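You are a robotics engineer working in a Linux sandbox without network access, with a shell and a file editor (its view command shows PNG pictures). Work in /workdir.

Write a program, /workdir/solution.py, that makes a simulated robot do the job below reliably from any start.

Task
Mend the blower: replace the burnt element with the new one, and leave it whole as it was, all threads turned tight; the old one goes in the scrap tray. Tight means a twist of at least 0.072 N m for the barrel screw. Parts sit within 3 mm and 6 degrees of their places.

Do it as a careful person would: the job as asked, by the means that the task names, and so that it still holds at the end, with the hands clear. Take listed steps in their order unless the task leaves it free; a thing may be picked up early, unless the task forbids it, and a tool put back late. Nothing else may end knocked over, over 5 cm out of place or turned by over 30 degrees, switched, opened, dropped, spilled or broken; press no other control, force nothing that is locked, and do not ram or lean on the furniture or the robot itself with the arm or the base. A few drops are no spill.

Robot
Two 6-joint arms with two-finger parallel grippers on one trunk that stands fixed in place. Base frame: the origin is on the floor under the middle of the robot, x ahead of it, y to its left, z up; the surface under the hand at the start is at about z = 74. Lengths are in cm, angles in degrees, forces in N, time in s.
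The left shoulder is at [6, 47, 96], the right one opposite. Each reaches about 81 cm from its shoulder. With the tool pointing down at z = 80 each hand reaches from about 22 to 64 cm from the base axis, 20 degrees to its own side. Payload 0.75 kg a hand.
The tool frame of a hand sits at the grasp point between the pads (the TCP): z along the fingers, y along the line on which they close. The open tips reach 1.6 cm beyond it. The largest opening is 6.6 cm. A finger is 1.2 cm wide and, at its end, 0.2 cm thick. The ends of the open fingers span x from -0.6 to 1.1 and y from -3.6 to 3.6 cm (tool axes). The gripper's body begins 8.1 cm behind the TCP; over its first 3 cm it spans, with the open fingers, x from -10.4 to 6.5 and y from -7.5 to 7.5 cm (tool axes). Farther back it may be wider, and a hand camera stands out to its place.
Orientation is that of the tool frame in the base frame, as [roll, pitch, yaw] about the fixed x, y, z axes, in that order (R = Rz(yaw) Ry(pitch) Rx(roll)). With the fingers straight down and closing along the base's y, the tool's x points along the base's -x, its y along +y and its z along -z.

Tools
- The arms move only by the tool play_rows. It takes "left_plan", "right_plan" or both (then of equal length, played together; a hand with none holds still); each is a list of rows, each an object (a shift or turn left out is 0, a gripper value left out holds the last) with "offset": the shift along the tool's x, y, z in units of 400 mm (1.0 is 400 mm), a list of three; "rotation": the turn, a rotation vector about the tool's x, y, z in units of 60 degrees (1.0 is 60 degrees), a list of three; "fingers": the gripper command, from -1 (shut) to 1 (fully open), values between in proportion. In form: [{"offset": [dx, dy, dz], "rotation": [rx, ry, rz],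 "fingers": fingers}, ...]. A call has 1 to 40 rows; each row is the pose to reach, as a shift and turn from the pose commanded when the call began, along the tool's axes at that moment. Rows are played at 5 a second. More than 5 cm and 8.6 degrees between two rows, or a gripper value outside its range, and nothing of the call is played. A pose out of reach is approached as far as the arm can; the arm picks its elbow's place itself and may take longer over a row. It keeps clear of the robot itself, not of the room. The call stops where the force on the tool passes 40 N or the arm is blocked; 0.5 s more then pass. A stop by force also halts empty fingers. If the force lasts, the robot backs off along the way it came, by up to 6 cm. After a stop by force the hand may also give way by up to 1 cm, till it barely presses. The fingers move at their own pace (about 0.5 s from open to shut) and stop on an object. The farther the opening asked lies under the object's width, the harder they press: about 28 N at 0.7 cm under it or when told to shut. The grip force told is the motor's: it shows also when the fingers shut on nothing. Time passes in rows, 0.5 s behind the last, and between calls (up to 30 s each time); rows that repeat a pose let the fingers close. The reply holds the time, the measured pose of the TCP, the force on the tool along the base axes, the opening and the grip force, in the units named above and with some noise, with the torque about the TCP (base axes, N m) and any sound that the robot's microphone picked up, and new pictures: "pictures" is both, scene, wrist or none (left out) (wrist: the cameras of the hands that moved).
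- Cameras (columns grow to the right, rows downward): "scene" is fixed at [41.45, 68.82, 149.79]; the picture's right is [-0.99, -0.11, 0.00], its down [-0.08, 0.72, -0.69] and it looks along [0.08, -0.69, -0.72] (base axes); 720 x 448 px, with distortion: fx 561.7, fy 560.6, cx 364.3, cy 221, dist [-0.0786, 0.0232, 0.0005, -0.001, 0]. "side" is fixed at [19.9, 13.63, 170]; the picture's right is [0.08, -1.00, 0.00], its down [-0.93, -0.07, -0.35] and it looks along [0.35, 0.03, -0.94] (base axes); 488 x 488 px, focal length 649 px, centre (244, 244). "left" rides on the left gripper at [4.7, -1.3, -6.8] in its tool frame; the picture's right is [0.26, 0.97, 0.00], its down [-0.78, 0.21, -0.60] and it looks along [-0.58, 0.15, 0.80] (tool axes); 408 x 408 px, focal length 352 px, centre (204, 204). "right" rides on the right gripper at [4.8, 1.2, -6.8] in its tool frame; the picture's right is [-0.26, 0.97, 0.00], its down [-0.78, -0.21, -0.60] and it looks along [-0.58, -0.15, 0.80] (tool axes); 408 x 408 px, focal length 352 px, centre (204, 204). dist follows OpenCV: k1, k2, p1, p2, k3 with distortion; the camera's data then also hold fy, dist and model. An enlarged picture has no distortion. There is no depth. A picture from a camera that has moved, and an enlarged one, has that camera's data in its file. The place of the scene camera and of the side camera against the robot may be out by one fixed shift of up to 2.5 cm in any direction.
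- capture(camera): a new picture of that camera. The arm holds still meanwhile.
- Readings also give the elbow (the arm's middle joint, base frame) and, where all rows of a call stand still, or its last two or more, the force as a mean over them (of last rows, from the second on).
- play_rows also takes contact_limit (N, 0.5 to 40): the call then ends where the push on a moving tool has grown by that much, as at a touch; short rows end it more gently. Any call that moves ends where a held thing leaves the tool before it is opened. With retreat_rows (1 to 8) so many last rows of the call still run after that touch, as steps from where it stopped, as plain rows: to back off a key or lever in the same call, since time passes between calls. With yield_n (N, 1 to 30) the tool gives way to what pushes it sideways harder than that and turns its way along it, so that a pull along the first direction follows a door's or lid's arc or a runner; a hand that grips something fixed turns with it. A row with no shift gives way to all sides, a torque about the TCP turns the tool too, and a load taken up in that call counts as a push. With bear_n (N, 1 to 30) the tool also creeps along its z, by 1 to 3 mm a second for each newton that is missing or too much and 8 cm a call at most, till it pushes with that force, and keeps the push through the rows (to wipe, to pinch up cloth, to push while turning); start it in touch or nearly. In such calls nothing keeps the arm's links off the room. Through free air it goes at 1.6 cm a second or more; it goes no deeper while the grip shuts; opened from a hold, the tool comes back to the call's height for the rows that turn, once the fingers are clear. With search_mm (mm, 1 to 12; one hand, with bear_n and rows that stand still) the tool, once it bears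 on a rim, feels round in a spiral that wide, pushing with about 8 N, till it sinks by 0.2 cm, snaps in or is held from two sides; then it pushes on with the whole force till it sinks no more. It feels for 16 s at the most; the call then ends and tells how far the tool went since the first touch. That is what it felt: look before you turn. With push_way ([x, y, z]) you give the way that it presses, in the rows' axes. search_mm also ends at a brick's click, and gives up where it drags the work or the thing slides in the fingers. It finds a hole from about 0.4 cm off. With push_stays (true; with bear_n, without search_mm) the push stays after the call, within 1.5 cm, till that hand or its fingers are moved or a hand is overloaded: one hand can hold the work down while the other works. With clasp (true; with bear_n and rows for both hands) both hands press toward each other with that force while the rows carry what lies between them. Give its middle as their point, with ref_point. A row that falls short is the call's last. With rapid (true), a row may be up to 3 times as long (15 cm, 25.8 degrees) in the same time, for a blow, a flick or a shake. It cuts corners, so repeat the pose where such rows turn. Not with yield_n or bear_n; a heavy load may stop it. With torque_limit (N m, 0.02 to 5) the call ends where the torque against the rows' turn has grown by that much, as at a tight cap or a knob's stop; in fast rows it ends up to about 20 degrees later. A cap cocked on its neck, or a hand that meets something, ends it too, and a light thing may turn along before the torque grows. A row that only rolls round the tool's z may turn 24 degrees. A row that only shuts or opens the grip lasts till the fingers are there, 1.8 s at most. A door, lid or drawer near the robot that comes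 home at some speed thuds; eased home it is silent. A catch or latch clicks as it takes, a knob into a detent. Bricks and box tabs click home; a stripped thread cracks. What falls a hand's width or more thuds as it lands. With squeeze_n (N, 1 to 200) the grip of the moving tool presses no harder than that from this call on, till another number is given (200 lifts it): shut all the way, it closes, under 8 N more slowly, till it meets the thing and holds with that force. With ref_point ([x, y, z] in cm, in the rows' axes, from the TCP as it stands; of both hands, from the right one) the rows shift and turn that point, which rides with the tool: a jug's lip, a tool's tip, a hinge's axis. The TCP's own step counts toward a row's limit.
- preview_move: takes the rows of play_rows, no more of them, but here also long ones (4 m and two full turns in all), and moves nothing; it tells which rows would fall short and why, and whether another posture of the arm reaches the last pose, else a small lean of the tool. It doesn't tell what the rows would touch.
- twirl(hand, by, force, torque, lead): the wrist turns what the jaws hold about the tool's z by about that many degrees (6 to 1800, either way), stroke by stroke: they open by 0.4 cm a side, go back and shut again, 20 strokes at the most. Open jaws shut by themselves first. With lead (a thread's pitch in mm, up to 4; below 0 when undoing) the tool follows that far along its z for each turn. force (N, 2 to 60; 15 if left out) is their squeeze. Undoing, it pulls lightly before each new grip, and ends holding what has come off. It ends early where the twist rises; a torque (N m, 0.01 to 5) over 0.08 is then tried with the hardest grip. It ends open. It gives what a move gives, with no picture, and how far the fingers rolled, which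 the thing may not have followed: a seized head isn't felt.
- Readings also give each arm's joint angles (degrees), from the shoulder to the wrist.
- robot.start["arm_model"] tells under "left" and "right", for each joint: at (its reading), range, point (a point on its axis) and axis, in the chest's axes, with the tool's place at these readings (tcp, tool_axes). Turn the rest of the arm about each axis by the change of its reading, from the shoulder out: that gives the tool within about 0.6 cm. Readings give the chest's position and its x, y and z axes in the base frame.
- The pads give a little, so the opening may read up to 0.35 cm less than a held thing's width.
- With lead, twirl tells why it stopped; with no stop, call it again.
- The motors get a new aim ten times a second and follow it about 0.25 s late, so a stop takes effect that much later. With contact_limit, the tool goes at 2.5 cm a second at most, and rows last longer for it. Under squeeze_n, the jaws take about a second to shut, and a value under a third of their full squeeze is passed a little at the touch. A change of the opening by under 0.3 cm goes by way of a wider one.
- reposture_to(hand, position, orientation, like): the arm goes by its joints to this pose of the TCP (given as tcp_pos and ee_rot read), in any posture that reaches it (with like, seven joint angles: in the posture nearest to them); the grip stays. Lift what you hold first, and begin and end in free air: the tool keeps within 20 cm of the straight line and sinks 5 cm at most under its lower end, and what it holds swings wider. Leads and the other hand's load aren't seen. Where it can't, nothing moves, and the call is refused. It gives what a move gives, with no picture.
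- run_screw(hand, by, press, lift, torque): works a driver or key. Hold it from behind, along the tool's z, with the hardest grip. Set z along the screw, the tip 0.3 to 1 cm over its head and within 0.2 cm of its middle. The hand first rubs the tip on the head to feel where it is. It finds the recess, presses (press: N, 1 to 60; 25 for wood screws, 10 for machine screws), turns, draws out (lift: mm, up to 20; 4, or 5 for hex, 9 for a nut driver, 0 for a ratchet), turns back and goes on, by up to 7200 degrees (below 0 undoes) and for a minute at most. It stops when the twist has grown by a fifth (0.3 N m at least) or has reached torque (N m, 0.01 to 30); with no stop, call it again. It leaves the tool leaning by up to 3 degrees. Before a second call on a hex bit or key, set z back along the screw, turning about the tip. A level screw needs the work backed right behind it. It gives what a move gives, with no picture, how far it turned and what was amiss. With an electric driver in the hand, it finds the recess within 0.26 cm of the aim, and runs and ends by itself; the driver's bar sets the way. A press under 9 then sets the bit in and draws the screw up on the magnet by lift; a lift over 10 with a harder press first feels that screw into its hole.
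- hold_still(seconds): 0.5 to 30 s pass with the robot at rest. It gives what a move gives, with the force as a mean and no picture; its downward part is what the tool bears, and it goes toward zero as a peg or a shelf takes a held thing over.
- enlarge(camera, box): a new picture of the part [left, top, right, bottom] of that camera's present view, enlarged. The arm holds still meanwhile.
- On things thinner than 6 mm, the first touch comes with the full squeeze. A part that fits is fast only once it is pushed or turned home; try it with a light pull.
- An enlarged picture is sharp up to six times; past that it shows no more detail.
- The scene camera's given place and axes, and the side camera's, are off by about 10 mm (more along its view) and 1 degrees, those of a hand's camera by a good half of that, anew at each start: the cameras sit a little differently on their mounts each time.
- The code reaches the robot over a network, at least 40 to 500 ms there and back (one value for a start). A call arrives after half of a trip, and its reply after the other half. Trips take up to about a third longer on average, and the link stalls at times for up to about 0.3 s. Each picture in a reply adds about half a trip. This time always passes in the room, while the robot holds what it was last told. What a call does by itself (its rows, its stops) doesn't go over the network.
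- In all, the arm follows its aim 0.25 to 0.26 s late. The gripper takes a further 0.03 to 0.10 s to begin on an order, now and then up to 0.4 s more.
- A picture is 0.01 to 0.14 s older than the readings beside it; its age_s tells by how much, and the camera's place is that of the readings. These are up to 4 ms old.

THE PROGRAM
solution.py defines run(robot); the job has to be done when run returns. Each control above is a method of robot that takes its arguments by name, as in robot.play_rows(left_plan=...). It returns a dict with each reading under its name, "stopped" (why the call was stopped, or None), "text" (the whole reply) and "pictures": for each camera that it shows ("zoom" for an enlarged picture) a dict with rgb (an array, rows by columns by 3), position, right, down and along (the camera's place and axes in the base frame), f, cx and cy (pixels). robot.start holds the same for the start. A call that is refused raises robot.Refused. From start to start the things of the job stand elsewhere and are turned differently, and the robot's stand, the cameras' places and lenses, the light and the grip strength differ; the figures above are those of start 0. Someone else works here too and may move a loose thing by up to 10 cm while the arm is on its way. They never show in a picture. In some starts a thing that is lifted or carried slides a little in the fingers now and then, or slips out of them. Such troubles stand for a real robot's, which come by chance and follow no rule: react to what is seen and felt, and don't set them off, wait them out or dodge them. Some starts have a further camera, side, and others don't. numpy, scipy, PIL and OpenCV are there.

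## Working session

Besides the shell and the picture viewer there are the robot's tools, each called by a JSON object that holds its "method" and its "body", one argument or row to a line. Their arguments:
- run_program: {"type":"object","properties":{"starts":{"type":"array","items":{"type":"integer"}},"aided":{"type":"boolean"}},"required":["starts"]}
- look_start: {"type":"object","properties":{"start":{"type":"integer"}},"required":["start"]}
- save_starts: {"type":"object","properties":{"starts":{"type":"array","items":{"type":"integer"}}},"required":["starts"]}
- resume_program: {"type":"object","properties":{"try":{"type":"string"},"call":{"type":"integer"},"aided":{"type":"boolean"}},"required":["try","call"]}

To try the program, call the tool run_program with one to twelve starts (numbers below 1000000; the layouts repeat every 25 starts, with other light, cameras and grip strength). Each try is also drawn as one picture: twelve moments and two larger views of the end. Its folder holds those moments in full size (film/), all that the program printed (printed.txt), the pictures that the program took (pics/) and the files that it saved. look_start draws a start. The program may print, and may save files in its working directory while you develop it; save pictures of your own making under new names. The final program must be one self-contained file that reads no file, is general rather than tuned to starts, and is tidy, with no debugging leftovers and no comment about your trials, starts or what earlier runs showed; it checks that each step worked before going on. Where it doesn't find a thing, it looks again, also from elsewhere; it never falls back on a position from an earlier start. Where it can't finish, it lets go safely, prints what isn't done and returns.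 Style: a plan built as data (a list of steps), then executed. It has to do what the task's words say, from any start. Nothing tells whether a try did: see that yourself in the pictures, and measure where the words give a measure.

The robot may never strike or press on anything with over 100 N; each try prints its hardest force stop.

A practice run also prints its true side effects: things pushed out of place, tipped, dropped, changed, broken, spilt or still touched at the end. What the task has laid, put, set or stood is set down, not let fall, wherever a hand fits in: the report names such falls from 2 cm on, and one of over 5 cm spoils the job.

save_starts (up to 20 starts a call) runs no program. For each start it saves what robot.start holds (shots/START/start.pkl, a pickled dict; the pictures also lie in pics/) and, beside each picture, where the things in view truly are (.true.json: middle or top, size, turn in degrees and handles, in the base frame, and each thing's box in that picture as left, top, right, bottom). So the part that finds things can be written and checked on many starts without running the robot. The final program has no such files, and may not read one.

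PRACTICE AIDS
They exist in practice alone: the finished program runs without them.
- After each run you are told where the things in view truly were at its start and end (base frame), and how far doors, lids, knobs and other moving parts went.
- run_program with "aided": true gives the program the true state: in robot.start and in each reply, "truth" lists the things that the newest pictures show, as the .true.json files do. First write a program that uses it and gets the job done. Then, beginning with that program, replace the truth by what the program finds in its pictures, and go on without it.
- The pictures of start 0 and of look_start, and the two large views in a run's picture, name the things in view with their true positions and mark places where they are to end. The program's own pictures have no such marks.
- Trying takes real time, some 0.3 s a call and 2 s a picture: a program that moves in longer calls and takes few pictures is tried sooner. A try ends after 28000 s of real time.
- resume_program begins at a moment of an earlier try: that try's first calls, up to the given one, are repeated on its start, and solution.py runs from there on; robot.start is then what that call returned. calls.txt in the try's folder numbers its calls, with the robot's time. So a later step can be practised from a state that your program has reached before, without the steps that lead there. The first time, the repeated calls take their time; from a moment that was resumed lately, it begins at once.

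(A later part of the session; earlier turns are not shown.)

```bash
cd /workdir; cat dev/src/i_hands.py
```

```text
# ---------------------------------------------------------------- handling

# How far above its foot a thing is gripped from behind and from the side,
# the opening that the jaws then read, and how hard they squeeze.
Hold = collections.namedtuple("Hold", "behind beside width squeeze")
HOLDS = {"nozzle": Hold(2.55, 1.3, 3.15, 200), "guard": Hold(5.0, 4.2, 4.35, 20), "barrel": Hold(6.2, 2.8, 3.2, 15),
         "sleeve": Hold(4.2, 0.9, 2.75, 4), "burnt element": Hold(3.9, 0.75, 2.15, 25),
         "new element": Hold(3.9, 0.75, 2.15, 25), "driver": Hold(12.85, 10.9, 2.4, 200)}
# The play of a thing in the jaws, as a rule and after it has slid; and the larger slides, rolls and swings.
IN_JAWS = vec(0.1, 0.04, 0.1, 0.7, 1.5, 0.7)
SLID = vec(0.5, 0.05, 0.7, 1, 9, 7)
SLIPS = list(itertools.product((0, -1.5, 1.5), (0, 30, -30, 60), (0, 18, -18, 40, -40)))
BETWEEN_HANDS = vec(0.08, 0.08, 0.08, 0, 0, 0)
# A grip on a lying thing: how far up its axis, with the camera toward its foot or its top, how the fingers
# lean along it and across it, how wide they are open, and how far their tips are to reach past its axis.
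Grip = collections.namedtuple("Grip", "arm height way pitch roll opening depth")
LEAST_LEEWAY = 0.2


class Hands(Eyes):
    """Picks things up, passes them from hand to hand and sets them down.

    The left hand holds things from behind, along their axis; the right one from the side.
    """

    def __init__(self, robot):
        super().__init__(robot)
        self.taken_from = {}
        self.failed_grips = collections.Counter()
        self.chance = np.random.default_rng(0)

    def aim(self, thing, base, p, R, point=ORIGIN):
        """What gives a held thing this pose on a base: a place, the tool's axes, and the tool's point for it."""
        at, axes = self.world.relative(base, None)
        return at + axes @ (p + R @ point), axes @ R @ thing.R.T, thing.p + thing.R @ point

    @staticmethod
    def grip_point(thing):
        """The point of a held thing's axis that is nearest to the TCP, in the thing's frame."""
        return Z * (-thing.p @ thing.R[:, 2])

    def back_off(self, arm):
        """Draws a hand back along its fingers until it is clear of everything."""
        room, (p, R) = Room(self.world, arm), arm.pose()
        for distance in range(16):
            goal = p - distance * R[:, 2]
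            if min(room.clearance(goal, R), room.height(goal, R)) > 1.3:
                break
        if distance:
            arm.move(goal - 0.5 * R[:, 2], R, step=1.5)

    def close_in(self, arm, grip, look, back, aside=0):
        """Brings the open jaws to a grip from this far back, and to the camera's side; looks on the way."""
        p, R = grip()
        self.travel(arm, p + R @ vec(aside, 0, -back), R)
        for rest in (2.5, 0):
            look(rest)
            p, R = grip()
            arm.go(p - rest * R[:, 2], R, within=0.1, step=2)
        look(None)
        arm.settle(*grip(), within=0.07)

    def shut(self, arm, thing):
        """Shuts the jaws on a thing, which from then on rides with the hand."""
        hold = HOLDS[thing.name]
        p, R = self.world.relative(thing, arm)
        arm.set_fingers(0, 6, squeeze_n=hold.squeeze)
        if abs(arm.gap - hold.width) > 0.45:
            arm.set_fingers(hold.width + 1.5)
            raise Trouble(f"the jaws missed the {thing.name}")
        self.centre(thing, arm, p, R)

    def centre(self, thing, arm, p, R):
        """Takes a thing to ride with a hand, drawn from this pose to the middle between the jaws.

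        The driver's handle is not round, so they may also roll it.
        """
        point = Z * (-p @ R[:, 2])
        centred = swing(R[:, 2], R[:, 2] * (1, 0, 1)) @ R
        self.world.put(thing, arm, (p + R @ point) * (1, 0, 1) - centred @ point, centred, IN_JAWS, point)
        if thing.name == "driver":
            self.world.loosen(thing, (0, 0, 0, 0, 0, 15), axes=thing.R)

    @staticmethod
    def is_gripped(thing):
        return thing.parent.gap > HOLDS[thing.name].width - 0.7

    def regard(self, thing, play=IN_JAWS):
        """Learns how a held thing sits in the jaws."""
        arm, world, pivot = thing.parent, self.world, self.grip_point(thing)
        if not self.is_gripped(thing):
            self.lose(thing, "has left the jaws")
        self.view = world.snap(arm)
        if world.make_out(arm, self.view, thing, (play, SLID), pivot, WELL_SEEN):
            return
        self.centre(thing, arm, thing.p, thing.R)
        if not world.make_out(arm, self.view, thing, [SLID], pivot, WELL_SEEN + 0.1, SLIPS):
            raise Trouble(f"the {thing.name} does not show in the jaws")

    def release(self, thing, base, p, R, spread):
        """Opens the jaws on a thing that now rests on a base, and takes the hand away."""
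        arm = thing.parent
        arm.set_fingers(arm.OPENING if abs(thing.R[2, 2]) > 0.8 else arm.gap + 1.2, 3)
        self.world.put(thing, base, p, R, spread, thing.model.middle)
        self.back_off(arm)

    def grip_from_above(self, thing, look):
        """The left hand grips a standing thing."""
        arm, world, height = self.left, self.world, HOLDS[thing.name].behind
        camera = heading(bearing(arm.chain.shoulder - world.place_of(thing)) + (0, 35, -35)[world.retries % 3])
        if thing.name == "barrel":
            camera = along(world.relative(thing, None)[1][:, 0], camera)

        def grip():
            p, R = world.relative(thing, None)
            return p + R[:, 2] * height, frame(-R[:, 2], camera)

        arm.set_fingers(arm.OPENING)
        self.close_in(arm, grip, look, thing.model.top - height + 6, 5)
        self.shut(arm, thing)

    def pick_standing(self, thing):
        self.stand_by(self.right)
        self.grip_from_above(thing, lambda rest: self.check_on(self.left, thing, SHIFTED * (1 if rest else 0.2)))
        self.back_off(self.left)
        self.regard(thing)

    def grip_pose(self, room, thing, grip):
        """The tool's pose for a grip on a lying thing, with the fingertips off the mat; and how deep they get."""
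        p, R = self.world.relative(thing, None)
        point = p + R[:, 2] * grip.height
        axes = frame(R[:, 2] * R[2, 2] - Z, -grip.way * R[:, 2]) @ turn(X * grip.roll) @ turn(Y * grip.pitch)
        axes = grip.arm.leaned(point, axes, ORIGIN)
        depth = min(grip.depth, FINGERTIP + (0.15 - room.height(point, axes)) / axes[2, 2])
        return point - (FINGERTIP - depth) * axes[:, 2], axes, depth

    def choose_grip(self, thing):
        """The best grip on a lying thing for which there is room: if it can be, one fit for handing it over."""
        hold, choices = HOLDS[thing.name], []
        room_for = functools.lru_cache(lambda arm, gap: Room(self.world, arm, gap, but=(thing, self.other(arm))))
        for arm, height, way, pitch, roll, (slack, depth) in itertools.product(
                self.world.arms, np.arange(hold.beside, hold.behind + 0.6, 0.92), (1, -1),
                (0, 15, -15, 30, -30), (0, 11, -11, 22, -22), ((1.6, 1.6), (0.8, 1.6), (0.8, 0.55))):
            grip = Grip(arm, height, way, pitch, roll, hold.width + slack, depth)
            p, R, depth = self.grip_pose(room_for(arm, grip.opening), thing, grip)
            lean = angle_between(R[:, 2], -Z)
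            ready = arm is self.right and way == 1 and height == hold.beside and abs(R[2, 0]) < 0.19
            if lean < 36 and depth > 0.35:
                choices.append((0.06 * lean + 4 * max(0.9 - depth, 0) - 0.5 * slack - 2 * ready
                                + 0.1 * abs(height - thing.model.top / 2) + 0.01 * (abs(pitch) + abs(roll))
                                + 3 * self.failed_grips[arm.side, height, way], grip, p, R))
        best, chosen = -np.inf, None
        for cost, grip, p, R in sorted(choices, key=lambda choice: choice[0]):
            needed = max(LEAST_LEEWAY, (best + cost) / 20)
            leeway = room_for(grip.arm, grip.opening).leeway(p, R, needed) if needed < 0.5 else 0
            if leeway > needed:
                joints = [grip.arm.joints_for(p - back * R[:, 2], R) for back in (0, 11)]
                if all(q is not None and abs(q[5]) < 165 for q in joints):
                    best, chosen = 20 * leeway - cost, grip
        if chosen is None:
            raise Trouble(f"there is no room to grip the {thing.name}")
        return chosen

    def pick_lying(self, thing):
        """Picks a thing up from the side."""
        if thing.name == "new element":
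            self.find_pins(thing)
        grip = self.choose_grip(thing)
        arm, world = grip.arm, self.world
        self.failed_grips[arm.side, grip.height, grip.way] += 1
        self.stand_by(self.other(arm))
        arm.set_fingers(grip.opening)

        def pose():
            room = Room(world, arm, but=(thing, self.other(arm)))
            p, R, _ = self.grip_pose(room, thing, grip)
            if room.leeway(p, R, 0) < 0.6 * LEAST_LEEWAY:
                raise Trouble(f"there is no room to grip the {thing.name} so")
            return p, R

        self.close_in(arm, pose, lambda rest: self.check_on(arm, thing, SHIFTED * (1 if rest else 0.2)), 11)
        rested = world.relative(thing, self.board)
        self.shut(arm, thing)
        self.failed_grips.clear()
        self.taken_from.setdefault(thing.name, rested)
        self.back_off(arm)
        self.regard(thing)

    def lowered(self, room, thing, p, R, floor):
        """The aim at which a held thing, or else a fingertip, meets the floor."""
        at, axes, about = self.aim(thing, self.board, p, R, thing.model.middle)
        for _ in range(3):
            at = at + Z * (floor - room.height(at - axes @ about, axes))
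            axes = room.arm.leaned(at, axes, about)
        return at, axes, about

    def set_down(self, thing, p, R, floor=0.0, look=()):
        """Sets a held thing down in this pose on the board; returns with the hand clear of it."""
        arm, world = thing.parent, self.world
        for height in (6, 1.5):
            at, axes, about = self.lowered(Room(world, arm), thing, p, R, floor)
            (self.travel if height > 2 else Arm.go)(arm, at + height * Z, axes, about)
            self.regard(thing)
            for other in (self.blower, self.board):
                world.observe(arm, self.view, other)
            for other in look:
                if not world.make_out(arm, self.view, other, [SHIFTED / 2], other.model.middle, 0.4):
                    self.lose(other, "is not where it was")
        room = Room(world, arm, arm.gap + 1.2)
        at, axes, about = self.lowered(room, thing, p, R, floor)
        arm.go(at + 0.5 * Z, axes, about, within=0.1, step=1)
        arm.nudge(at + 0.1 * Z, axes, about)
        arm.nudge(at - 0.25 * Z, axes, about, free=False)
        here, turned = world.relative(thing, self.board)
        middle = here + turned @ thing.model.middle
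        rested = swing(turned[:, 2], R[:, 2]) @ turned
        middle[2] = (p + R @ thing.model.middle)[2]
        self.release(thing, self.board, middle - rested @ thing.model.middle, rested, (0.2, 0.2, 0.03, 0.3, 0.3, 2))

    def free_spots(self, arm, merit):
        """Places on the mat, best first: clear of other things, and as the merit of their true place says."""
        room = Room(self.world, arm, but=self.world.arms)
        spots = np.array([(x, y, 0) for x in range(-14, 12, 2) for y in range(-36, 37, 2)], float)
        p, R = self.world.relative(self.board, None)
        places = spots @ R.T + p
        return spots[np.argsort([-merit(place, free) for place, free in zip(places, room.others.query(places + Z)[0])])]

    def park(self, thing):
        """Stands the thing in the left hand on a free place of the mat, turned as it is."""
        shoulder = self.left.chain.shoulder
        spot = self.free_spots(self.left, lambda place, free: min(free, 10)
                               - 0.03 * max(abs(norm((place - shoulder)[:2]) - 41) - 6, 0) ** 2 + 0.02 * place[1])[0]
        R = self.world.relative(thing, self.board)[1]
        self.set_down(thing, spot, swing(R[:, 2], Z) @ R)

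    def lay_down(self, thing, spots, floor, suits=lambda p, R: True, look=()):
        """Lays a thing that is held from the side at the first of these spots that is roomy, or else the best."""
        arm, world = thing.parent, self.world
        room = Room(world, arm, arm.gap + 1.2, but=[self.other(arm)])
        height, lying_axes = RESTS[thing.name][0]
        up, best, pose = bearing(-thing.R[2]), -np.inf, None
        for spot in spots:
            for yaw in range(0, 360, 15):
                R = turn(Z * yaw) @ lying_axes @ turn(-Z * up)
                p = spot + (floor + height) * Z - R @ thing.model.middle
                at, axes, about = self.lowered(room, thing, p, R, floor)
                q = arm.joints_for(at - axes @ about, axes)
                slope = abs(np.degrees(np.arcsin((axes @ thing.R)[2, 2])))
                fall = at[2] - room.floor - floor - height
                if q is not None and abs(q[5]) < 150 and slope < 15 and fall < 1.7 and suits(p, R):
                    free = room.clearance(at - axes @ about, axes, 1.5)
                    merit = free - 0.002 * abs(q[5]) - 0.03 * slope - max(slope / 7 - 1, 0)
                    if free > 0.3 and merit > best:
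                        best, pose = merit, (p, R)
            if best > 0.7:
                break
        if pose is None:
            raise Trouble(f"there is no place to lay the {thing.name}")
        self.set_down(thing, *pose, floor, look)

    def lay_handily(self, thing):
        """Lays a thing down where the right hand can pick it up well."""
        arm, right = thing.parent, self.right.chain.shoulder
        self.stand_by(self.other(arm))

        def merit(place, free):
            return (min(free, 5) - 0.4 * max(norm((place - right)[:2]) - 56, 0)
                    - 0.2 * max(norm((place - arm.chain.shoulder)[:2]) - 56, 0))

        def suits(p, R):
            at, axes = self.world.relative(self.board, None)
            return angle_between(-axes @ R[:, 2], (right - at - axes @ p) * (1, 1, 0)) < 125

        self.lay_down(thing, self.free_spots(arm, merit)[:40], 0, suits)

    def meeting(self, thing):
        """The pose in which the holder offers a thing: upright, over the mat, where both hands have room."""
        world, left, right, hold = self.world, self.left, self.right, HOLDS[thing.name]
        holder, best = thing.parent, (-np.inf, None)
        rooms = {arm: Room(world, arm, but=world.arms) for arm in world.arms}
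        for x, y in itertools.product((-13, -9, -5), range(-32, 1, 3)):
            spot = world.place_of(self.board, vec(x, y, 15))
            axis = unit(Z + 0.2 * heading(bearing(left.chain.shoulder - spot)))
            ahead = heading(bearing(spot - right.chain.shoulder))
            ahead = ahead - Z * (ahead @ axis) / axis[2]
            across = along(np.cross(axis, ahead), left.chain.shoulder - spot)
            poses = {right: (spot, frame(ahead, -axis)), left: (spot + (hold.behind - hold.beside) * axis, frame(-axis, across))}
            ends = [(arm, p - back * R[:, 2], R) for arm, (p, R) in poses.items()
                    for back in (0, 7 if arm is right else thing.model.top - hold.behind + 5)]
            if all(arm.joints_for(p, R) is not None for arm, p, R in ends):
                merit = (min(rooms[arm].clearance(p, R, 5) for arm, p, R in ends)
                         - 0.1 * norm(spot - left.chain.shoulder) + 0.03 * x + 1.5 * self.chance.random() * (world.retries > 0))
                best = max(best, (merit, (spot, poses[holder][1])), key=lambda choice: choice[0])
        if best[1] is None:
            raise Trouble("there is no place for the hands to meet")
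        spot, R = best[1]
        return spot, R @ swing(thing.R[:, 2], -X if holder is right else -Z), thing.p + thing.R[:, 2] * hold.beside

    def offer(self, thing):
        """Holds a thing out to the other hand."""
        taker = self.other(thing.parent)
        self.stand_by(taker)
        taker.set_fingers(taker.OPENING)
        self.travel(thing.parent, *self.meeting(thing))
        self.regard(thing)

    def crosswise_grip(self, thing):
        """The other hand's grip on an offered thing: its fingers close crosswise to those that hold it."""
        (p, R), hold, across = self.world.relative(thing, None), HOLDS[thing.name], thing.parent.pose()[1][:, 1]
        if thing.parent is self.right:
            return p + R[:, 2] * hold.behind, frame(-R[:, 2], along(across, self.left.chain.shoulder - p))
        ahead = frame(R[:, 2], along(across, p - self.right.chain.shoulder))[:, 0]
        return p + R[:, 2] * hold.beside - 0.4 * ahead, frame(ahead, -R[:, 2])

    def shows_to_taker(self, thing):
        """The other hand's camera learns where an offered thing is."""
        taker = self.other(thing.parent)
        self.see(taker, thing.parent)
        return any(self.world.make_out(taker, self.view, thing, [play], self.grip_point(thing), needed)
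                   for play, needed in ((IN_JAWS + BETWEEN_HANDS, 0.5), (SLID + 2 * BETWEEN_HANDS, 0.6)))

    def sight_pins(self, thing):
        """The right camera learns how the pins of the element in the left hand are rolled."""
        world, arm = self.world, self.right
        self.offer(thing)
        p, R = self.crosswise_grip(thing)
        self.travel(arm, p - 6 * R[:, 2], R)
        self.shows_to_taker(thing)
        self.view = world.snap(arm, world.place_of(thing), 5)
        rolls = [turn(Z * roll) for roll in range(-90, 90, 10)]
        scores = world.pin_scores(arm, self.view, thing, rolls)
        thing.R = thing.R @ rolls[scores.argmax()]
        world.loosen(thing, (0, 0, 0, 0, 0, 8), axes=thing.R)
        if scores.max() < world.enough(0.35) or world.observe(arm, self.view, thing) < world.enough():
            raise Trouble(f"the {thing.name} does not show its pins")
        self.part_hands()

    def hand_over(self, thing):
        """Passes a thing to the other hand."""
        giver, taker = thing.parent, self.other(thing.parent)
        self.offer(thing)

        def look(rest):
            if not self.shows_to_taker(thing) and rest:
                raise Trouble(f"the {taker.side} camera does not show the {thing.name}")
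            if not rest:
                self.see(giver, thing, taker)

        back = thing.model.top - HOLDS[thing.name].behind + 5 if taker is self.left else 7
        self.close_in(taker, lambda: self.crosswise_grip(thing), look, back)
        self.shut(taker, thing)
        giver.set_fingers(giver.OPENING, 3)
        self.back_off(giver)
        self.regard(thing)
        self.stand_by(self.left)
        self.stand_by(giver)

    def is_held_well(self, thing):
        """Whether a thing sits in its hand as that hand is meant to hold it."""
        hold, (x, _, _) = HOLDS[thing.name], thing.p
        if thing.parent is self.right:
            return angle_between(thing.R[:, 2], -X) < 14 and abs(self.grip_point(thing)[2] - hold.beside) < 0.5
        return (angle_between(thing.R[:, 2], -Z) < 9 and abs(self.grip_point(thing)[2] - hold.behind) < 1
                and (thing.name != "driver" or abs(x) < 0.45))

    def locate(self, thing):
        """Finds a thing that is lost. A part of the stack may have fallen onto its seat."""
        if thing.name in SEATS:
            self.check_blower()
            thing.model = MODELS[thing.name]
            self.world.put(thing, self.blower, SEATS[thing.name] * Z, UPRIGHT, (0.05, 0.05, 0.2, 1, 1, 3))
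            if self.see(self.left, thing, around=self.world.place_of(thing, thing.model.middle), width=14) > 0.7:
                return
            thing.p = None
        self.seek(thing)

    def fetch(self, thing, arm):
        """Gets a thing from wherever it is: into the left hand from behind, or the right one from the side."""
        for _ in range(9):
            if thing.p is None:
                self.locate(thing)
            elif thing.parent is self.blower:
                self.pull_off(thing)
            elif thing.parent is self.board:
                (self.pick_standing if thing.R[2, 2] > 0.9 else self.pick_lying)(thing)
            elif self.is_held_well(thing):
                if thing.parent is arm:
                    return
                self.hand_over(thing)
            elif angle_between(thing.R[:, 2], -Z) > 45:
                self.lay_handily(thing)
            elif RESTS[thing.name][0][1][2, 2] > 0.9:
                self.park(thing)
            else:
                self.hand_over(thing)
        raise Trouble(f"the {thing.name} cannot be gripped well")
```

```bash
cd /workdir; cat dev/src/j_job.py
```

```text
# ---------------------------------------------------------------- the job

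# For each part: the height of its foot where it meets what it goes onto, how widely it feels about
# there at the first try, and whether it snaps in.
Fit = collections.namedtuple("Fit", "entry search snaps")
FITS = {"new element": Fit(0.9, 0.22, True), "sleeve": Fit(5.2, 0, False), "barrel": Fit(6.8, 0, False),
        "guard": Fit(4.8, 0, False), "nozzle": Fit(7.5, 0, True)}
NUDGED = vec(0.06, 0.06, 0.005, 0.02, 0.02, 0.6)
SEATED = vec(0.03, 0.03, 0.03, 0.3, 0.3, 0.7)
# The height of the bit in a tight screw, how far a screw rises until it is free, and how far in one stroke.
BIT_HEIGHT, THREAD, RISE = 0.56, 0.47, 0.055
STROKE, TIGHT_TORQUE = 270, 0.18
# The height of a tight screw's top.
HEAD_HEIGHT = 0.77
UNDO_SCREWS = [("undo", 0), ("undo", 1), ("put_back", "driver")]


class Job(Hands):
    """The steps of the repair. Each may be called again after it has failed."""

    def __init__(self, robot):
        super().__init__(robot)
        self.levels = [BIT_HEIGHT] * len(SCREW_HOLES)

    def stack_height(self):
        return max([part.p[2] + part.model.top for part in self.world.riders(self.blower)], default=0)

    def height_of(self, thing):
        return self.world.relative(thing, self.blower)[0][2]

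    def look_at_blower(self, around=None, width=None):
        """The left camera learns where the blower and its outermost part are."""
        arm, world = self.left, self.world
        self.view = world.snap(arm, around, width)
        world.make_out(arm, self.view, self.blower, (NUDGED, 10 * NUDGED), ORIGIN, 0.4)
        world.observe(arm, self.view, self.board)
        return [world.observe(arm, self.view, part) for part in world.riders(self.blower)[-1:]]

    def shows_on_top(self):
        return min(self.look_at_blower()) > self.world.enough()

    def gauge(self, thing, play=IN_JAWS):
        """Learns how the held part stands to the blower; returns the height of its foot."""
        self.regard(thing, play)
        self.look_at_blower()
        self.world.observe(self.left, self.view, thing)
        return self.height_of(thing)

    def pull_off(self, thing):
        """Grips the outermost part and draws it straight up until it is free."""
        def look(_):
            if not self.shows_on_top():
                raise Trouble(f"the {thing.name} does not show on the blower")

        arm, rested = self.left, (thing.p, thing.R)
        self.stand_by(self.right)
        self.grip_from_above(thing, look)
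        p, R = arm.pose()
        for lift in (0.7, 1.3):
            for _ in range(5):
                if arm.pose()[0][2] < p[2] + lift:
                    arm.push(0.5 * Z)
            if self.gauge(thing, IN_JAWS * (1, 1, 5, 1, 1, 1)) > SEATS[thing.name] + 0.4:
                break
        else:
            self.release(thing, self.blower, *rested, SEATED)
            raise Trouble(f"the {thing.name} does not come off", UNDO_SCREWS if thing.name == "barrel" else ())
        arm.move(p + (self.stack_height() - SEATS[thing.name] + 2.2) * Z, R, step=0.9)
        self.regard(thing)

    def wrist_for(self, thing, p, R):
        """The angle of the last joint at which the held thing has this pose on the board."""
        at, axes, _ = self.aim(thing, self.board, p, R)
        return wrap(bearing(axes[:, 0]) - bearing(thing.parent.chain.shoulder - at))

    def either_way(self, thing, p, yaw):
        """Of two turns of the held thing, half a turn apart, the one that is easier for the wrist."""
        return min((turn(Z * yaw), turn(Z * (yaw + 180))), key=lambda R: abs(self.wrist_for(thing, p, R)))

    def take_off(self, name):
        """Takes a part off and stands it aside; the barrel on the bar, which leaves room for its screws."""
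        thing = self.world[name]
        if thing.p is None:
            self.locate(thing)
        if thing.parent is self.blower:
            self.pull_off(thing)
        if thing.parent is self.left and name == "barrel":
            self.set_down(thing, BAR_TOP, self.either_way(thing, BAR_TOP, 90), floor=BAR_TOP[2])
        elif thing.parent is self.left:
            self.park(thing)

    def is_in_tray(self, thing):
        p, R = self.world.relative(thing, self.world["tray"])
        return thing.parent is self.board and np.all(np.abs(p + R @ thing.model.middle) < (5.5, 4, 3))

    def scrap(self, name):
        thing, tray = self.world[name], self.world["tray"]
        self.find(tray.name)
        if thing.p is None:
            self.locate(thing)
        if self.is_in_tray(thing):
            return
        self.fetch(thing, self.right)
        self.stand_by(self.left)
        self.face(self.right, self.world.place_of(tray), 30)
        self.check_on(self.right, tray)
        spots = [(tray.p + tray.R @ (x, y, 0)) * (1, 1, 0) for y in (0, -0.9, 0.9) for x in (0, -1.2, 1.2, -2.4, 2.4)]
        self.lay_down(thing, spots, TRAY_FLOOR, look=[tray])
        self.forget(thing)
        self.seek(thing)
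        if not self.is_in_tray(thing):
            raise Trouble(f"the {name} is not in the tray")

    def steer(self, thing, R, height, how, **options):
        """Brings the foot of the held part to this height over the plate."""
        how(self.left, *self.aim(thing, self.blower, height * Z, R), **options)

    def wriggle(self, thing, R, top, bottom, width):
        """Lowers the held part while it swings about its axis and circles, ever wider up to this width.

        As it bears on something, the arm gives way outward; so the circles lie a little inward.
        """
        arm, poses = self.left, []
        inward = unit((arm.chain.shoulder - self.world.place_of(self.blower)) * (1, 1, 0))
        for row in range(1, 37 if width else 9):
            sunk, swing_width = min(row / 8, 1), width * min((36 - row) / 3, 1)
            place = swing_width * (0.2 + row / 45) * heading(40 * row) + (top + (bottom - top) * sunk) * Z
            at, axes, about = self.aim(thing, self.blower, place, turn(30 * swing_width * np.sin(0.9 * row) * Z) @ R)
            poses.append((at + 0.3 * width * sunk * inward, axes))
        arm.play(arm.through(poses, about), free=False)

    def start_on(self, thing, R):
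        """Gets the held part started on what it goes onto; where it catches, it feels about."""
        (entry, search, _), clear = FITS[thing.name], self.stack_height()
        self.steer(thing, R, clear + 3, self.travel)
        for height in (clear + 1.5, entry + 0.4):
            self.gauge(thing)
            self.steer(thing, R, height, Arm.go, within=0.1, step=1.2)
        for width in (search, 0.16, 0.22, 0.26, 0.22, 0.26):
            self.steer(thing, R, entry + 0.3, Arm.settle)
            self.gauge(thing, IN_JAWS / 2)
            self.steer(thing, R, entry + 0.3, Arm.settle, within=0.05)
            self.wriggle(thing, R, entry + 0.15, entry - 0.45, width)
            if self.gauge(thing, IN_JAWS * (1, 1, 3, 1, 1, 1)) < entry - 0.2:
                return
        raise Trouble(f"the {thing.name} does not go on")

    def is_fast(self):
        """Presses the held part harder until it snaps in; if it is silent, tries it with a light pull."""
        for _ in range(3):
            if not self.link.heard("snap"):
                self.left.push(-0.3 * Z)
        return self.link.heard("snap") or self.left.push(0.1 * Z) + self.left.push(0.35 * Z) < 0.15

    def press_down(self, thing, R):
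        for height in (0, -0.3):
            self.steer(thing, R, SEATS[thing.name] + height, Arm.nudge, free=False)

    def is_down(self, thing):
        return self.gauge(thing, IN_JAWS * (1, 1, 3, 1, 1, 1)) < SEATS[thing.name] + 0.2

    def screw_heads(self, risen, half, roll=0):
        """What the present picture shows where the heads of the barrel's screws are if they stand upright."""
        p, R = self.world.seen_from(self.left, self.world["barrel"])
        return [self.view.patch(p + R @ (hole + (HEAD_HEIGHT + risen) * Z), R @ turn(Z * roll), half)
                for hole in SCREW_HOLES]

    def seat_barrel(self, barrel):
        """Lowers the barrel until both its screws stand in their holes. One that misses tips over, and looks different."""
        hanging = None
        for _ in range(8):
            self.steer(barrel, UPRIGHT, 1.3, Arm.go, within=0.2, step=0.7)
            self.gauge(barrel)
            hanging = hanging or [self.screw_heads(0, 0.32, roll) for roll in range(-45, 45, 15)]
            self.steer(barrel, UPRIGHT, 0.95, Arm.settle, within=0.06)
            self.wriggle(barrel, UPRIGHT, 0.85, 0.55, 0.13)
            self.press_down(barrel, UPRIGHT)
            if not self.is_down(barrel):
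                continue
            if all(max(cv2.matchTemplate(now, head, cv2.TM_CCOEFF_NORMED).max() for head in before) > 0.56
                   for now, *before in zip(self.screw_heads(THREAD, 0.52), *hanging)):
                return True
        return False

    def seat(self, thing, R):
        """Takes a part that is started all the way down; returns whether it is home."""
        seat = SEATS[thing.name]
        if self.height_of(thing) > seat + 1.5:
            self.steer(thing, R, seat + 1.2, Arm.move, step=0.7)
            self.gauge(thing)
            self.steer(thing, R, seat + 1.1, Arm.settle, within=0.06)
            self.steer(thing, R, seat + 0.5, Arm.nudge)
        self.press_down(thing, R)
        return self.is_fast() if FITS[thing.name].snaps else self.is_down(thing)

    def put_on(self, name):
        thing, R = self.world[name], UPRIGHT
        self.fetch(thing, self.left)
        if name == "new element":
            self.sight_pins(thing)
            R = self.either_way(thing, ORIGIN, 0)
        self.link.sounds.clear()
        self.start_on(thing, R)
        if not (self.seat_barrel(thing) if name == "barrel" else self.seat(thing, R)):
            raise Trouble(f"the {name} does not go home")
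        self.release(thing, self.blower, SEATS[name] * Z, R, SEATED)
        if not self.shows_on_top():
            self.lose(thing, "does not show on its seat")

    def put_back(self, name):
        thing = self.world[name]
        self.fetch(thing, self.right)
        p, R = self.taken_from[name]
        self.set_down(thing, p, R @ turn(-Z * bearing(-thing.R[2])) @ turn(Z * bearing(R[2])))
        self.stand_by(self.right)

    def steer_bit(self, spot, height, how, **options):
        """Brings the driver's tip to this height over a spot of the plate."""
        place = self.world.place_of(self.blower, spot + height * Z)
        how(self.left, place, frame(-Z, self.left.pose()[1][:, 0]), self.world["driver"].p, **options)

    def carry_bit(self, place):
        self.travel(self.left, place, downward(bearing(self.left.chain.shoulder - place)), self.world["driver"].p)

    def sight_tip(self):
        """Learns just where the driver's tip is, with the plain mat behind it."""
        driver, arm = self.world["driver"], self.left
        spot = self.free_spots(arm, lambda place, free: min(free, 8) - 0.05 * norm(place - arm.chain.shoulder))[0]
        self.carry_bit(self.world.place_of(self.board, spot + 8 * Z))
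        self.regard(driver, IN_JAWS * (1, 1, 2, 1, 1, 12))
        self.view = self.world.snap(arm, self.world.place_of(driver), 4.5)
        plays, rolls = (IN_JAWS * (0.5, 0.5, 0.5, 0.5, 0.5, 5), 2 * IN_JAWS), [(0, roll, 0) for roll in (0, 20, -20, 45)]
        if not self.world.make_out(arm, self.view, driver, plays, self.grip_point(driver), 0.6, rolls):
            raise Trouble("the driver's tip does not show")

    def look_at_bit(self):
        """Learns where the driver's tip is on the blower, and returns that."""
        if min(self.look_at_blower(self.world.place_of(self.world["driver"]), 7)) < 0.3:
            raise Trouble("the barrel does not show beside the driver's tip")
        return self.world.relative(self.world["driver"], self.blower)[0]

    def bring_bit(self, screw):
        """Takes the driver's tip to a screw. A touch on the plate beside it tells how far the tip stands out."""
        driver, beside = self.world["driver"], turn(-50 * Z) @ SCREW_HOLES[screw]
        for _ in range(3):
            self.fetch(driver, self.left)
            self.sight_tip()
            if self.is_held_well(driver):
                break
        self.carry_bit(self.world.place_of(self.blower, beside + 10 * Z))
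        for height in (5, 0.9):
            self.look_at_blower()
            self.steer_bit(beside, height, Arm.go, step=2)
        for depth in (0.45, 0.8, 1.15):
            self.steer_bit(beside, 0.65 - depth, Arm.nudge, free=False)
            self.steer_bit(beside, -depth, Arm.nudge, free=False)
            if self.look_at_bit()[2] > 0.25 - depth:
                self.world.loosen(driver, (0, 0, 0.3, 0, 0, 0))
                self.world.touch(driver, self.blower, beside, (9, 9, 0.01))
                return self.steer_bit(beside, self.levels[screw] + 0.8, Arm.move)
        raise Trouble("the driver's tip does not meet the plate")

    def stroke(self, screw, way):
        """Sets the bit into a screw and swings the wrist once. Returns whether that met the torque."""
        arm, hole, level = self.left, SCREW_HOLES[screw], self.levels[screw]
        is_firm = level < BIT_HEIGHT + 2.5 * RISE
        arm.roll(arm.q[5] - way * STROKE / 2)
        self.steer_bit(hole, level + 0.65, Arm.settle, within=0.15)
        self.look_at_bit()
        for tries_left in (3, 2, 1, 0):
            self.steer_bit(hole, level + 0.6, Arm.settle, within=0.09)
            self.steer_bit(hole, level + 0.2, Arm.nudge)
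            self.steer_bit(hole, level - (0.45 if is_firm or way > 0 else 0.2), Arm.nudge, free=False)
            miss = self.world.relative(self.world["driver"], self.blower)[0] - hole - level * Z
            if norm(miss[:2]) < 0.18 and miss[2] < 0.18 or not tries_left:
                break
            self.lift_bit(screw)
        limit = TIGHT_TORQUE * (2 if is_firm and way < 0 else 1)
        return (arm.roll(way * STROKE, 12 if is_firm else 22, torque_limit=limit)
                and arm.roll(way * min(40, 170 - abs(arm.q[5])), 8, torque_limit=limit))

    def lift_bit(self, screw):
        arm, driver = self.left, self.world["driver"]
        height = self.height_of(driver)
        arm.nudge(arm.point(driver.p) + 0.8 * Z, arm.pose()[1], driver.p)
        if self.height_of(driver) < height + 0.55:
            self.steer_bit(SCREW_HOLES[screw], height + 0.8, Arm.nudge)

    def drive(self, screw, way, is_done):
        """Works a screw, stroke by stroke. The bit's height tells whether it sat in the screw, and how far that is out."""
        driver, hole, levels, doubts = self.world["driver"], SCREW_HOLES[screw], [], 0
        self.bring_bit(screw)
        for _ in range(20):
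            resists = self.stroke(screw, way)
            tip = self.look_at_bit() - hole
            sat = (norm(tip[:2]) < 0.35 and -0.2 < tip[2] - BIT_HEIGHT < THREAD + 0.2
                   and abs(tip[2] - self.levels[screw] + way * RISE / 2) < 0.14 + RISE * doubts)
            doubts = 0 if sat else doubts + 1
            if sat:
                self.world.loosen(driver, (0, 0, 0, 0.1, 0.4, 0), self.grip_point(driver))
                self.world.touch(driver, self.blower, hole, (0.05, 0.05, 9))
                self.levels[screw] = self.height_of(driver)
                levels.append(self.levels[screw])
            self.lift_bit(screw)
            done = sat and is_done(self.levels[screw] - BIT_HEIGHT, resists, levels)
            if done or resists or not sat:
                self.steer_bit(hole, 10, Arm.move)
                if done:
                    return
                if doubts > 5:
                    break
                self.bring_bit(screw)
        raise Trouble(f"screw {screw + 1} does not come to its end")

    def undo(self, screw):
        """Turns a screw back until it has risen by its thread and rises no more."""
        def is_free(risen, resists, levels):
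            stays = len(levels) > 3 and np.ptp(levels[-4:]) < 1.5 * RISE
            return risen > 0.7 * THREAD and (resists or stays or len(levels) > THREAD / RISE + 1)

        self.drive(screw, -1, is_free)

    def tighten(self, screw):
        """Turns a screw in until it is down and resists with the torque."""
        self.drive(screw, 1, lambda risen, resists, _: resists and risen < 0.3 * THREAD)

    def clear_hands(self):
        for arm in self.world.arms:
            self.back_off(arm)
            self.stand_by(arm)

    def recover(self):
        """After a setback: notes what has left the jaws, gets the hands clear and looks at the blower again."""
        self.link.call("hold_still", seconds=1)
        for arm in self.world.arms:
            thing = self.held_by(arm)
            if thing is not None and not self.is_gripped(thing):
                self.forget(thing)
            if self.held_by(arm) is None:
                arm.set_fingers(arm.gap + 1.2)
            self.back_off(arm)
            self.world.doubt(arm, LOCAL, 3)
        self.part_hands()
        for arm in self.world.arms:
            if self.held_by(arm) is None:
                arm.set_fingers(arm.OPENING)
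        if self.blower.p is not None:
            self.check_blower()

    def put_away(self, hand):
        """Sets down whatever a hand still holds."""
        thing = self.held_by(getattr(self, hand))
        if thing is not None and thing.parent is self.left and angle_between(thing.R[:, 2], -Z) < 45:
            (self.park if RESTS[thing.name][0][1][2, 2] > 0.9 else self.hand_over)(thing)
        if thing is not None and isinstance(thing.parent, Arm):
            self.lay_handily(thing)

    def let_go(self, hand):
        """The last resort: lowers a hand over a free place until its load rests on the mat, and opens it."""
        arm = getattr(self, hand)
        thing = self.held_by(arm)
        if thing is not None:
            spot = self.free_spots(arm, lambda place, free: min(free, 10) - 0.1 * norm(place - arm.chain.shoulder))[0]
            place, R = self.world.place_of(self.board, spot), arm.pose()[1]
            self.travel(arm, place + Z * (3 - Room(self.world, arm).height(place, R)), R)
            for _ in range(12):
                if arm.push(-0.5 * Z) < 0.2:
                    break
            self.release(thing, self.board, *self.world.relative(thing, self.board), SHIFTED)

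    def attempt(self, action, *arguments):
        """Does a step, and returns the trouble if there was one."""
        try:
            getattr(self, action)(*arguments)
        except Trouble as trouble:
            return trouble
        except (ValueError, np.linalg.LinAlgError) as fault:
            return Trouble(f"a reckoning failed ({fault})")
        return None


PLAN = [
    ("learn_mount", "right"),
    ("learn_mount", "left"),
    ("find_kit",),
    ("survey",),
    ("find", "tray"),
    ("find", "driver"),
    ("find", "new element"),
    ("take_off", "nozzle"),
    ("take_off", "guard"),
    *UNDO_SCREWS,
    ("take_off", "barrel"),
    ("take_off", "sleeve"),
    ("scrap", "burnt element"),
    ("put_on", "new element"),
    ("put_on", "sleeve"),
    ("put_on", "barrel"),
    ("tighten", 0),
    ("tighten", 1),
    ("put_back", "driver"),
    ("put_on", "guard"),
    ("put_on", "nozzle"),
    ("clear_hands",),
]
RETREAT = [("put_away", "left"), ("put_away", "right"), ("let_go", "left"), ("let_go", "right"), ("clear_hands",)]
MOST_SETBACKS = 6


def describe(step):
    return " ".join(map(str, step)).replace("_", " ")


def execute(job, plan):
    """Works through a plan; a step that fails is tried again. Returns the steps that are not done."""
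    steps, setbacks = collections.deque(plan), collections.Counter()
    while steps:
        step = steps[0]
        job.world.retries = setbacks[step]
        trouble = job.attempt(*step)
        if trouble is None:
            steps.popleft()
            continue
        print(f"Setback in '{describe(step)}': {trouble}")
        setbacks[step] += 1
        if job.attempt("recover"):
            job.attempt("recover")
        if setbacks[step] > MOST_SETBACKS:
            break
        steps.extendleft(reversed(trouble.first))
    return steps


def run(robot):
    job = Job(robot)
    left_over = execute(job, PLAN)
    if left_over:
        for step in RETREAT:
            execute(job, [step])
        print("Not done:", "; ".join(map(describe, left_over)))
    else:
        print("The blower is mended.")
```

```bash
cd /workdir; cp -r dev/src dev/src_bak8; awk 'length>120{print FILENAME": "FNR": "length": "$0}' dev/src/*.py; cat dev/ed.py; cat dev/drive.py; cat dev/S.py; cat dev/stub.sh
```

```text
dev/src/d_models.py: 96: 122:                  loft(outline, [(1.6, 18.77), (1.595, 19.7), (1.275, 20.1), (0.95, 20.32), (0.7, 20.4), (0, 20.4)], WARM))
dev/src/f_world.py: 148: 122:         things = [faces(thing, thing.model) for thing in self.things.values() if thing.p is not None and thing is not but]
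dev/src/f_world.py: 240: 121:         scores = np.array([view.scan(model, base + (places + height * Z - R @ model.middle) @ base_axes.T, base_axes @ R)
dev/src/g_room.py: 79: 122:         drawn_back = [self.arm.joints_for(at, self.arm.leaned(at, R, ORIGIN), here) for at in p - np.c_[[3, 8]] * R[:, 2]]
dev/src/h_look.py: 190: 122:         if not self.world.make_out(arm, self.view, thing, (play, 3 * play), thing.model.middle, SHOWN_ON_MAT[thing.name]):
dev/src/i_hands.py: 289: 129:             poses = {right: (spot, frame(ahead, -axis)), left: (spot + (hold.behind - hold.beside) * axis, frame(-axis, across))}
dev/src/i_hands.py: 294: 128:                          - 0.1 * norm(spot - left.chain.shoulder) + 0.03 * x + 1.5 * self.chance.random() * (world.retries > 0))
dev/src/j_job.py: 171: 123:         """Lowers the barrel until both its screws stand in their holes. One that misses tips over, and looks different."""
dev/src/j_job.py: 234: 121:         plays, rolls = (IN_JAWS * (0.5, 0.5, 0.5, 0.5, 0.5, 5), 2 * IN_JAWS), [(0, roll, 0) for roll in (0, 20, -20, 45)]
dev/src/j_job.py: 292: 123:         """Works a screw, stroke by stroke. The bit's height tells whether it sat in the screw, and how far that is out."""
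def edit(name,*pairs):
    f=name if name.startswith('/') else '/workdir/dev/src/'+name; s=open(f).read()
    for a,b in pairs:
        if isinstance(a,tuple):
            assert s.count(a[0])==1,(name,a,s.count(a[0]))
            i=s.index(a[0]); j=s.index(a[1],i) if a[1] else len(s); s=s[:i]+b+s[j:]
        else:
            assert s.count(a)==1,(name,a,s.count(a)); s=s.replace(a,b)
    open(f,'w').write(s)
CFG=json.load(open('/workdir/dev/cfg.json'))
globals().update(CFG.get('set',{}))
class Done(Exception): pass
import builtins
LOGF=open('log.txt','w',buffering=1); NOTES=[]
def print(*a,**k):
    builtins.print(*a,file=LOGF,**k)
    if a and str(a[0]).startswith(('Setback','Not done','The blower','LEFT','END','TROUBLE')): NOTES.append('@%d '%CALLS[0]+' '.join(map(str,a))[:110])
_attempt=Job.attempt; NEXT=[0]; T0=time.time()
def attempt(self,action,*args):
    step=(action,*args); k=NEXT[0]; own=k<len(PLAN) and PLAN[k]==step
    if own and k>=CFG.get('end',99) or time.time()-T0>CFG.get('cap',3300): raise Done
    print('STEP',k if own else '-',action,*args,'call',CALLS[0],'t',self.link.readings['time'],'real',round(time.time()-T0),flush=True)
    r=_attempt(self,action,*args)
    if r is None and own: NEXT[0]+=1
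    dump(self,'c%d.pkl'%CALLS[0],step=NEXT[0],trouble=r is not None)
    open('states.txt','a').write('%s %s c%d.pkl\n'%(self.link.readings['time'],','.join(map(str,self.link.readings['left_tcp_pos'])),CALLS[0]))
    if r is not None:
        import traceback; print('   at',' > '.join('%s:%d'%(f.name,f.lineno) for f in traceback.extract_tb(r.__traceback__)[1:] if f.name!='g'),'call',CALLS[0])
    elif TRUTH and args and args[0] in TN: compare(self,'blower',args[0])
    if r is not None and CFG.get('halt'): print('TROUBLE',r); raise Done
    return r
Job.attempt=attempt
_run=run
def run(robot):
    VERB[0]=CFG.get('verb',1); print('wall',time.strftime('%H:%M:%S')); job=None
    try:
        if robot.start['time']==0 and CFG.get('exp0'):
            exec(open('/workdir/dev/'+CFG['exp0']).read(),globals()); return experiment(Job(robot))
        if robot.start['time']==0: return _run(robot)
        if 'state' in CFG: name=glob.glob('/workdir/runs/'+CFG['state'])[0]
        else:
            key='%s %s '%(robot.start['time'],','.join(map(str,robot.start['left_tcp_pos'])))
            name=[os.path.dirname(f)+'/'+l.split()[2] for f in sorted(glob.glob('/workdir/runs/*/states.txt')) for l in open(f) if l.startswith(key)][-1]
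        S=pickle.load(open(name,'rb')); job=restore(Job,robot,name); NEXT[0]=CFG.get('step',S.get('step')); print('resumed',name)
        if CFG.get('exp'):
            exec(open('/workdir/dev/'+CFG['exp']).read(),globals()); return experiment(job)
        if S.get('trouble'): job.attempt('recover')
        print('LEFT',list(execute(job,PLAN[NEXT[0]:])))
    except Done: pass
    finally:
        savelog(); print('END call',CALLS[0],'real',round(time.time()-T0),'wall',time.strftime('%H:%M:%S'),'cpu',round(time.process_time()),'cwd',os.getcwd(),'MB',__import__('resource').getrusage(0).ru_maxrss//1024,{k:np.round(v).tolist() for k,v in SPENT.items()}); builtins.print('\n'.join(NOTES if len(NOTES)<9 else NOTES[:4]+['...']+NOTES[-4:]))
import glob,pickle,sys,time
for _f in sorted(glob.glob('/workdir/dev/src/[a-y]_*.py')): exec(compile(open(_f).read(),_f,'exec'))
np.set_printoptions(precision=2,suppress=True,linewidth=200)
START=pickle.load(open('/workdir/shots/0/start.pkl','rb'))
def slim(r): return {k:v for k,v in r.items() if k not in('pictures','text')}
def arms(robot):
    if 'arm_model' not in robot.start: robot.start['arm_model']=START['arm_model']
    k=Link(robot); return k,Arm(k,'left'),Arm(k,'right')
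def truth(k,name):
    return [t for t in k.readings.get('truth',[]) if name in t['name'] and 'centre' in t]
def brief(k,name): print('     ',[(t['name'][:9],t['centre'],t['yaw'],t['tilt']) for t in truth(k,name)])
def extra(k):
    L=[l for l in k.readings['text'].split('\n') if not l.startswith(('time:','left_','right_','chest','left joints','right joints'))]
    if L: print('   TEXT',L)
def show(A,tag=''):
    print(tag,'t',A.link.readings['time'],A.read('tcp_pos'),A.read('ee_rot'),'F',A.read('wrist_force'),'M',A.read('moment'),'gap',A.gap,A.link.readings['stopped'] or '')
def Rm(e): return Rotation.from_euler('xyz',e,degrees=True).as_matrix()
def spin(A,tip,ax,ang,P=None,step=8.,dz=0):
    p0,R0=A.pose(); P=p0+R0@tip if P is None else P; a=R0@ax; n=int(max(1,np.ceil(abs(ang)/step))); Q=[]; q=A.q
    for i in range(1,n+1):
        R=turn(a*ang*i/n)@R0; q=A.reach(P+a*dz*i/n-R@tip,R,q); Q.append(q)
    return Q
def cal0(L):
    L.errors[OFFSETS]=[0.3,0.45,-2.2,0,-2.1,0.4]
    G=turn([1.5,1.5,0])@downward(180); tip=vec(0,.05,12.85); S=vec(45.13,27.69,85.3)+[.09,.08,0]
    q=L.chain.solve(S-G@tip,G); p,R=L.pose_at(q); L.errors[18:21]=vec(45.5,27.1,85.2)-p-R@tip
    return L.errors[18:21],R[:,2]
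def tr(k,*names):
    out=[]
    for n in names:
        for t in truth(k,n): out.append('%s %s y%s t%s'%(t['name'].split()[-1][:4],t['centre'],t['yaw'],t['tilt']))
    print('    ','; '.join(out),(k.readings['stopped'] or '')[:60],[l for l in k.readings['text'].split('\n') if 'heard' in l] or '')
echo "exec(open('/workdir/dev/S.py').read()); exec(open('/workdir/dev/dbg.py').read()); exec(open('/workdir/dev/drive.py').read())" > /workdir/solution.py
```

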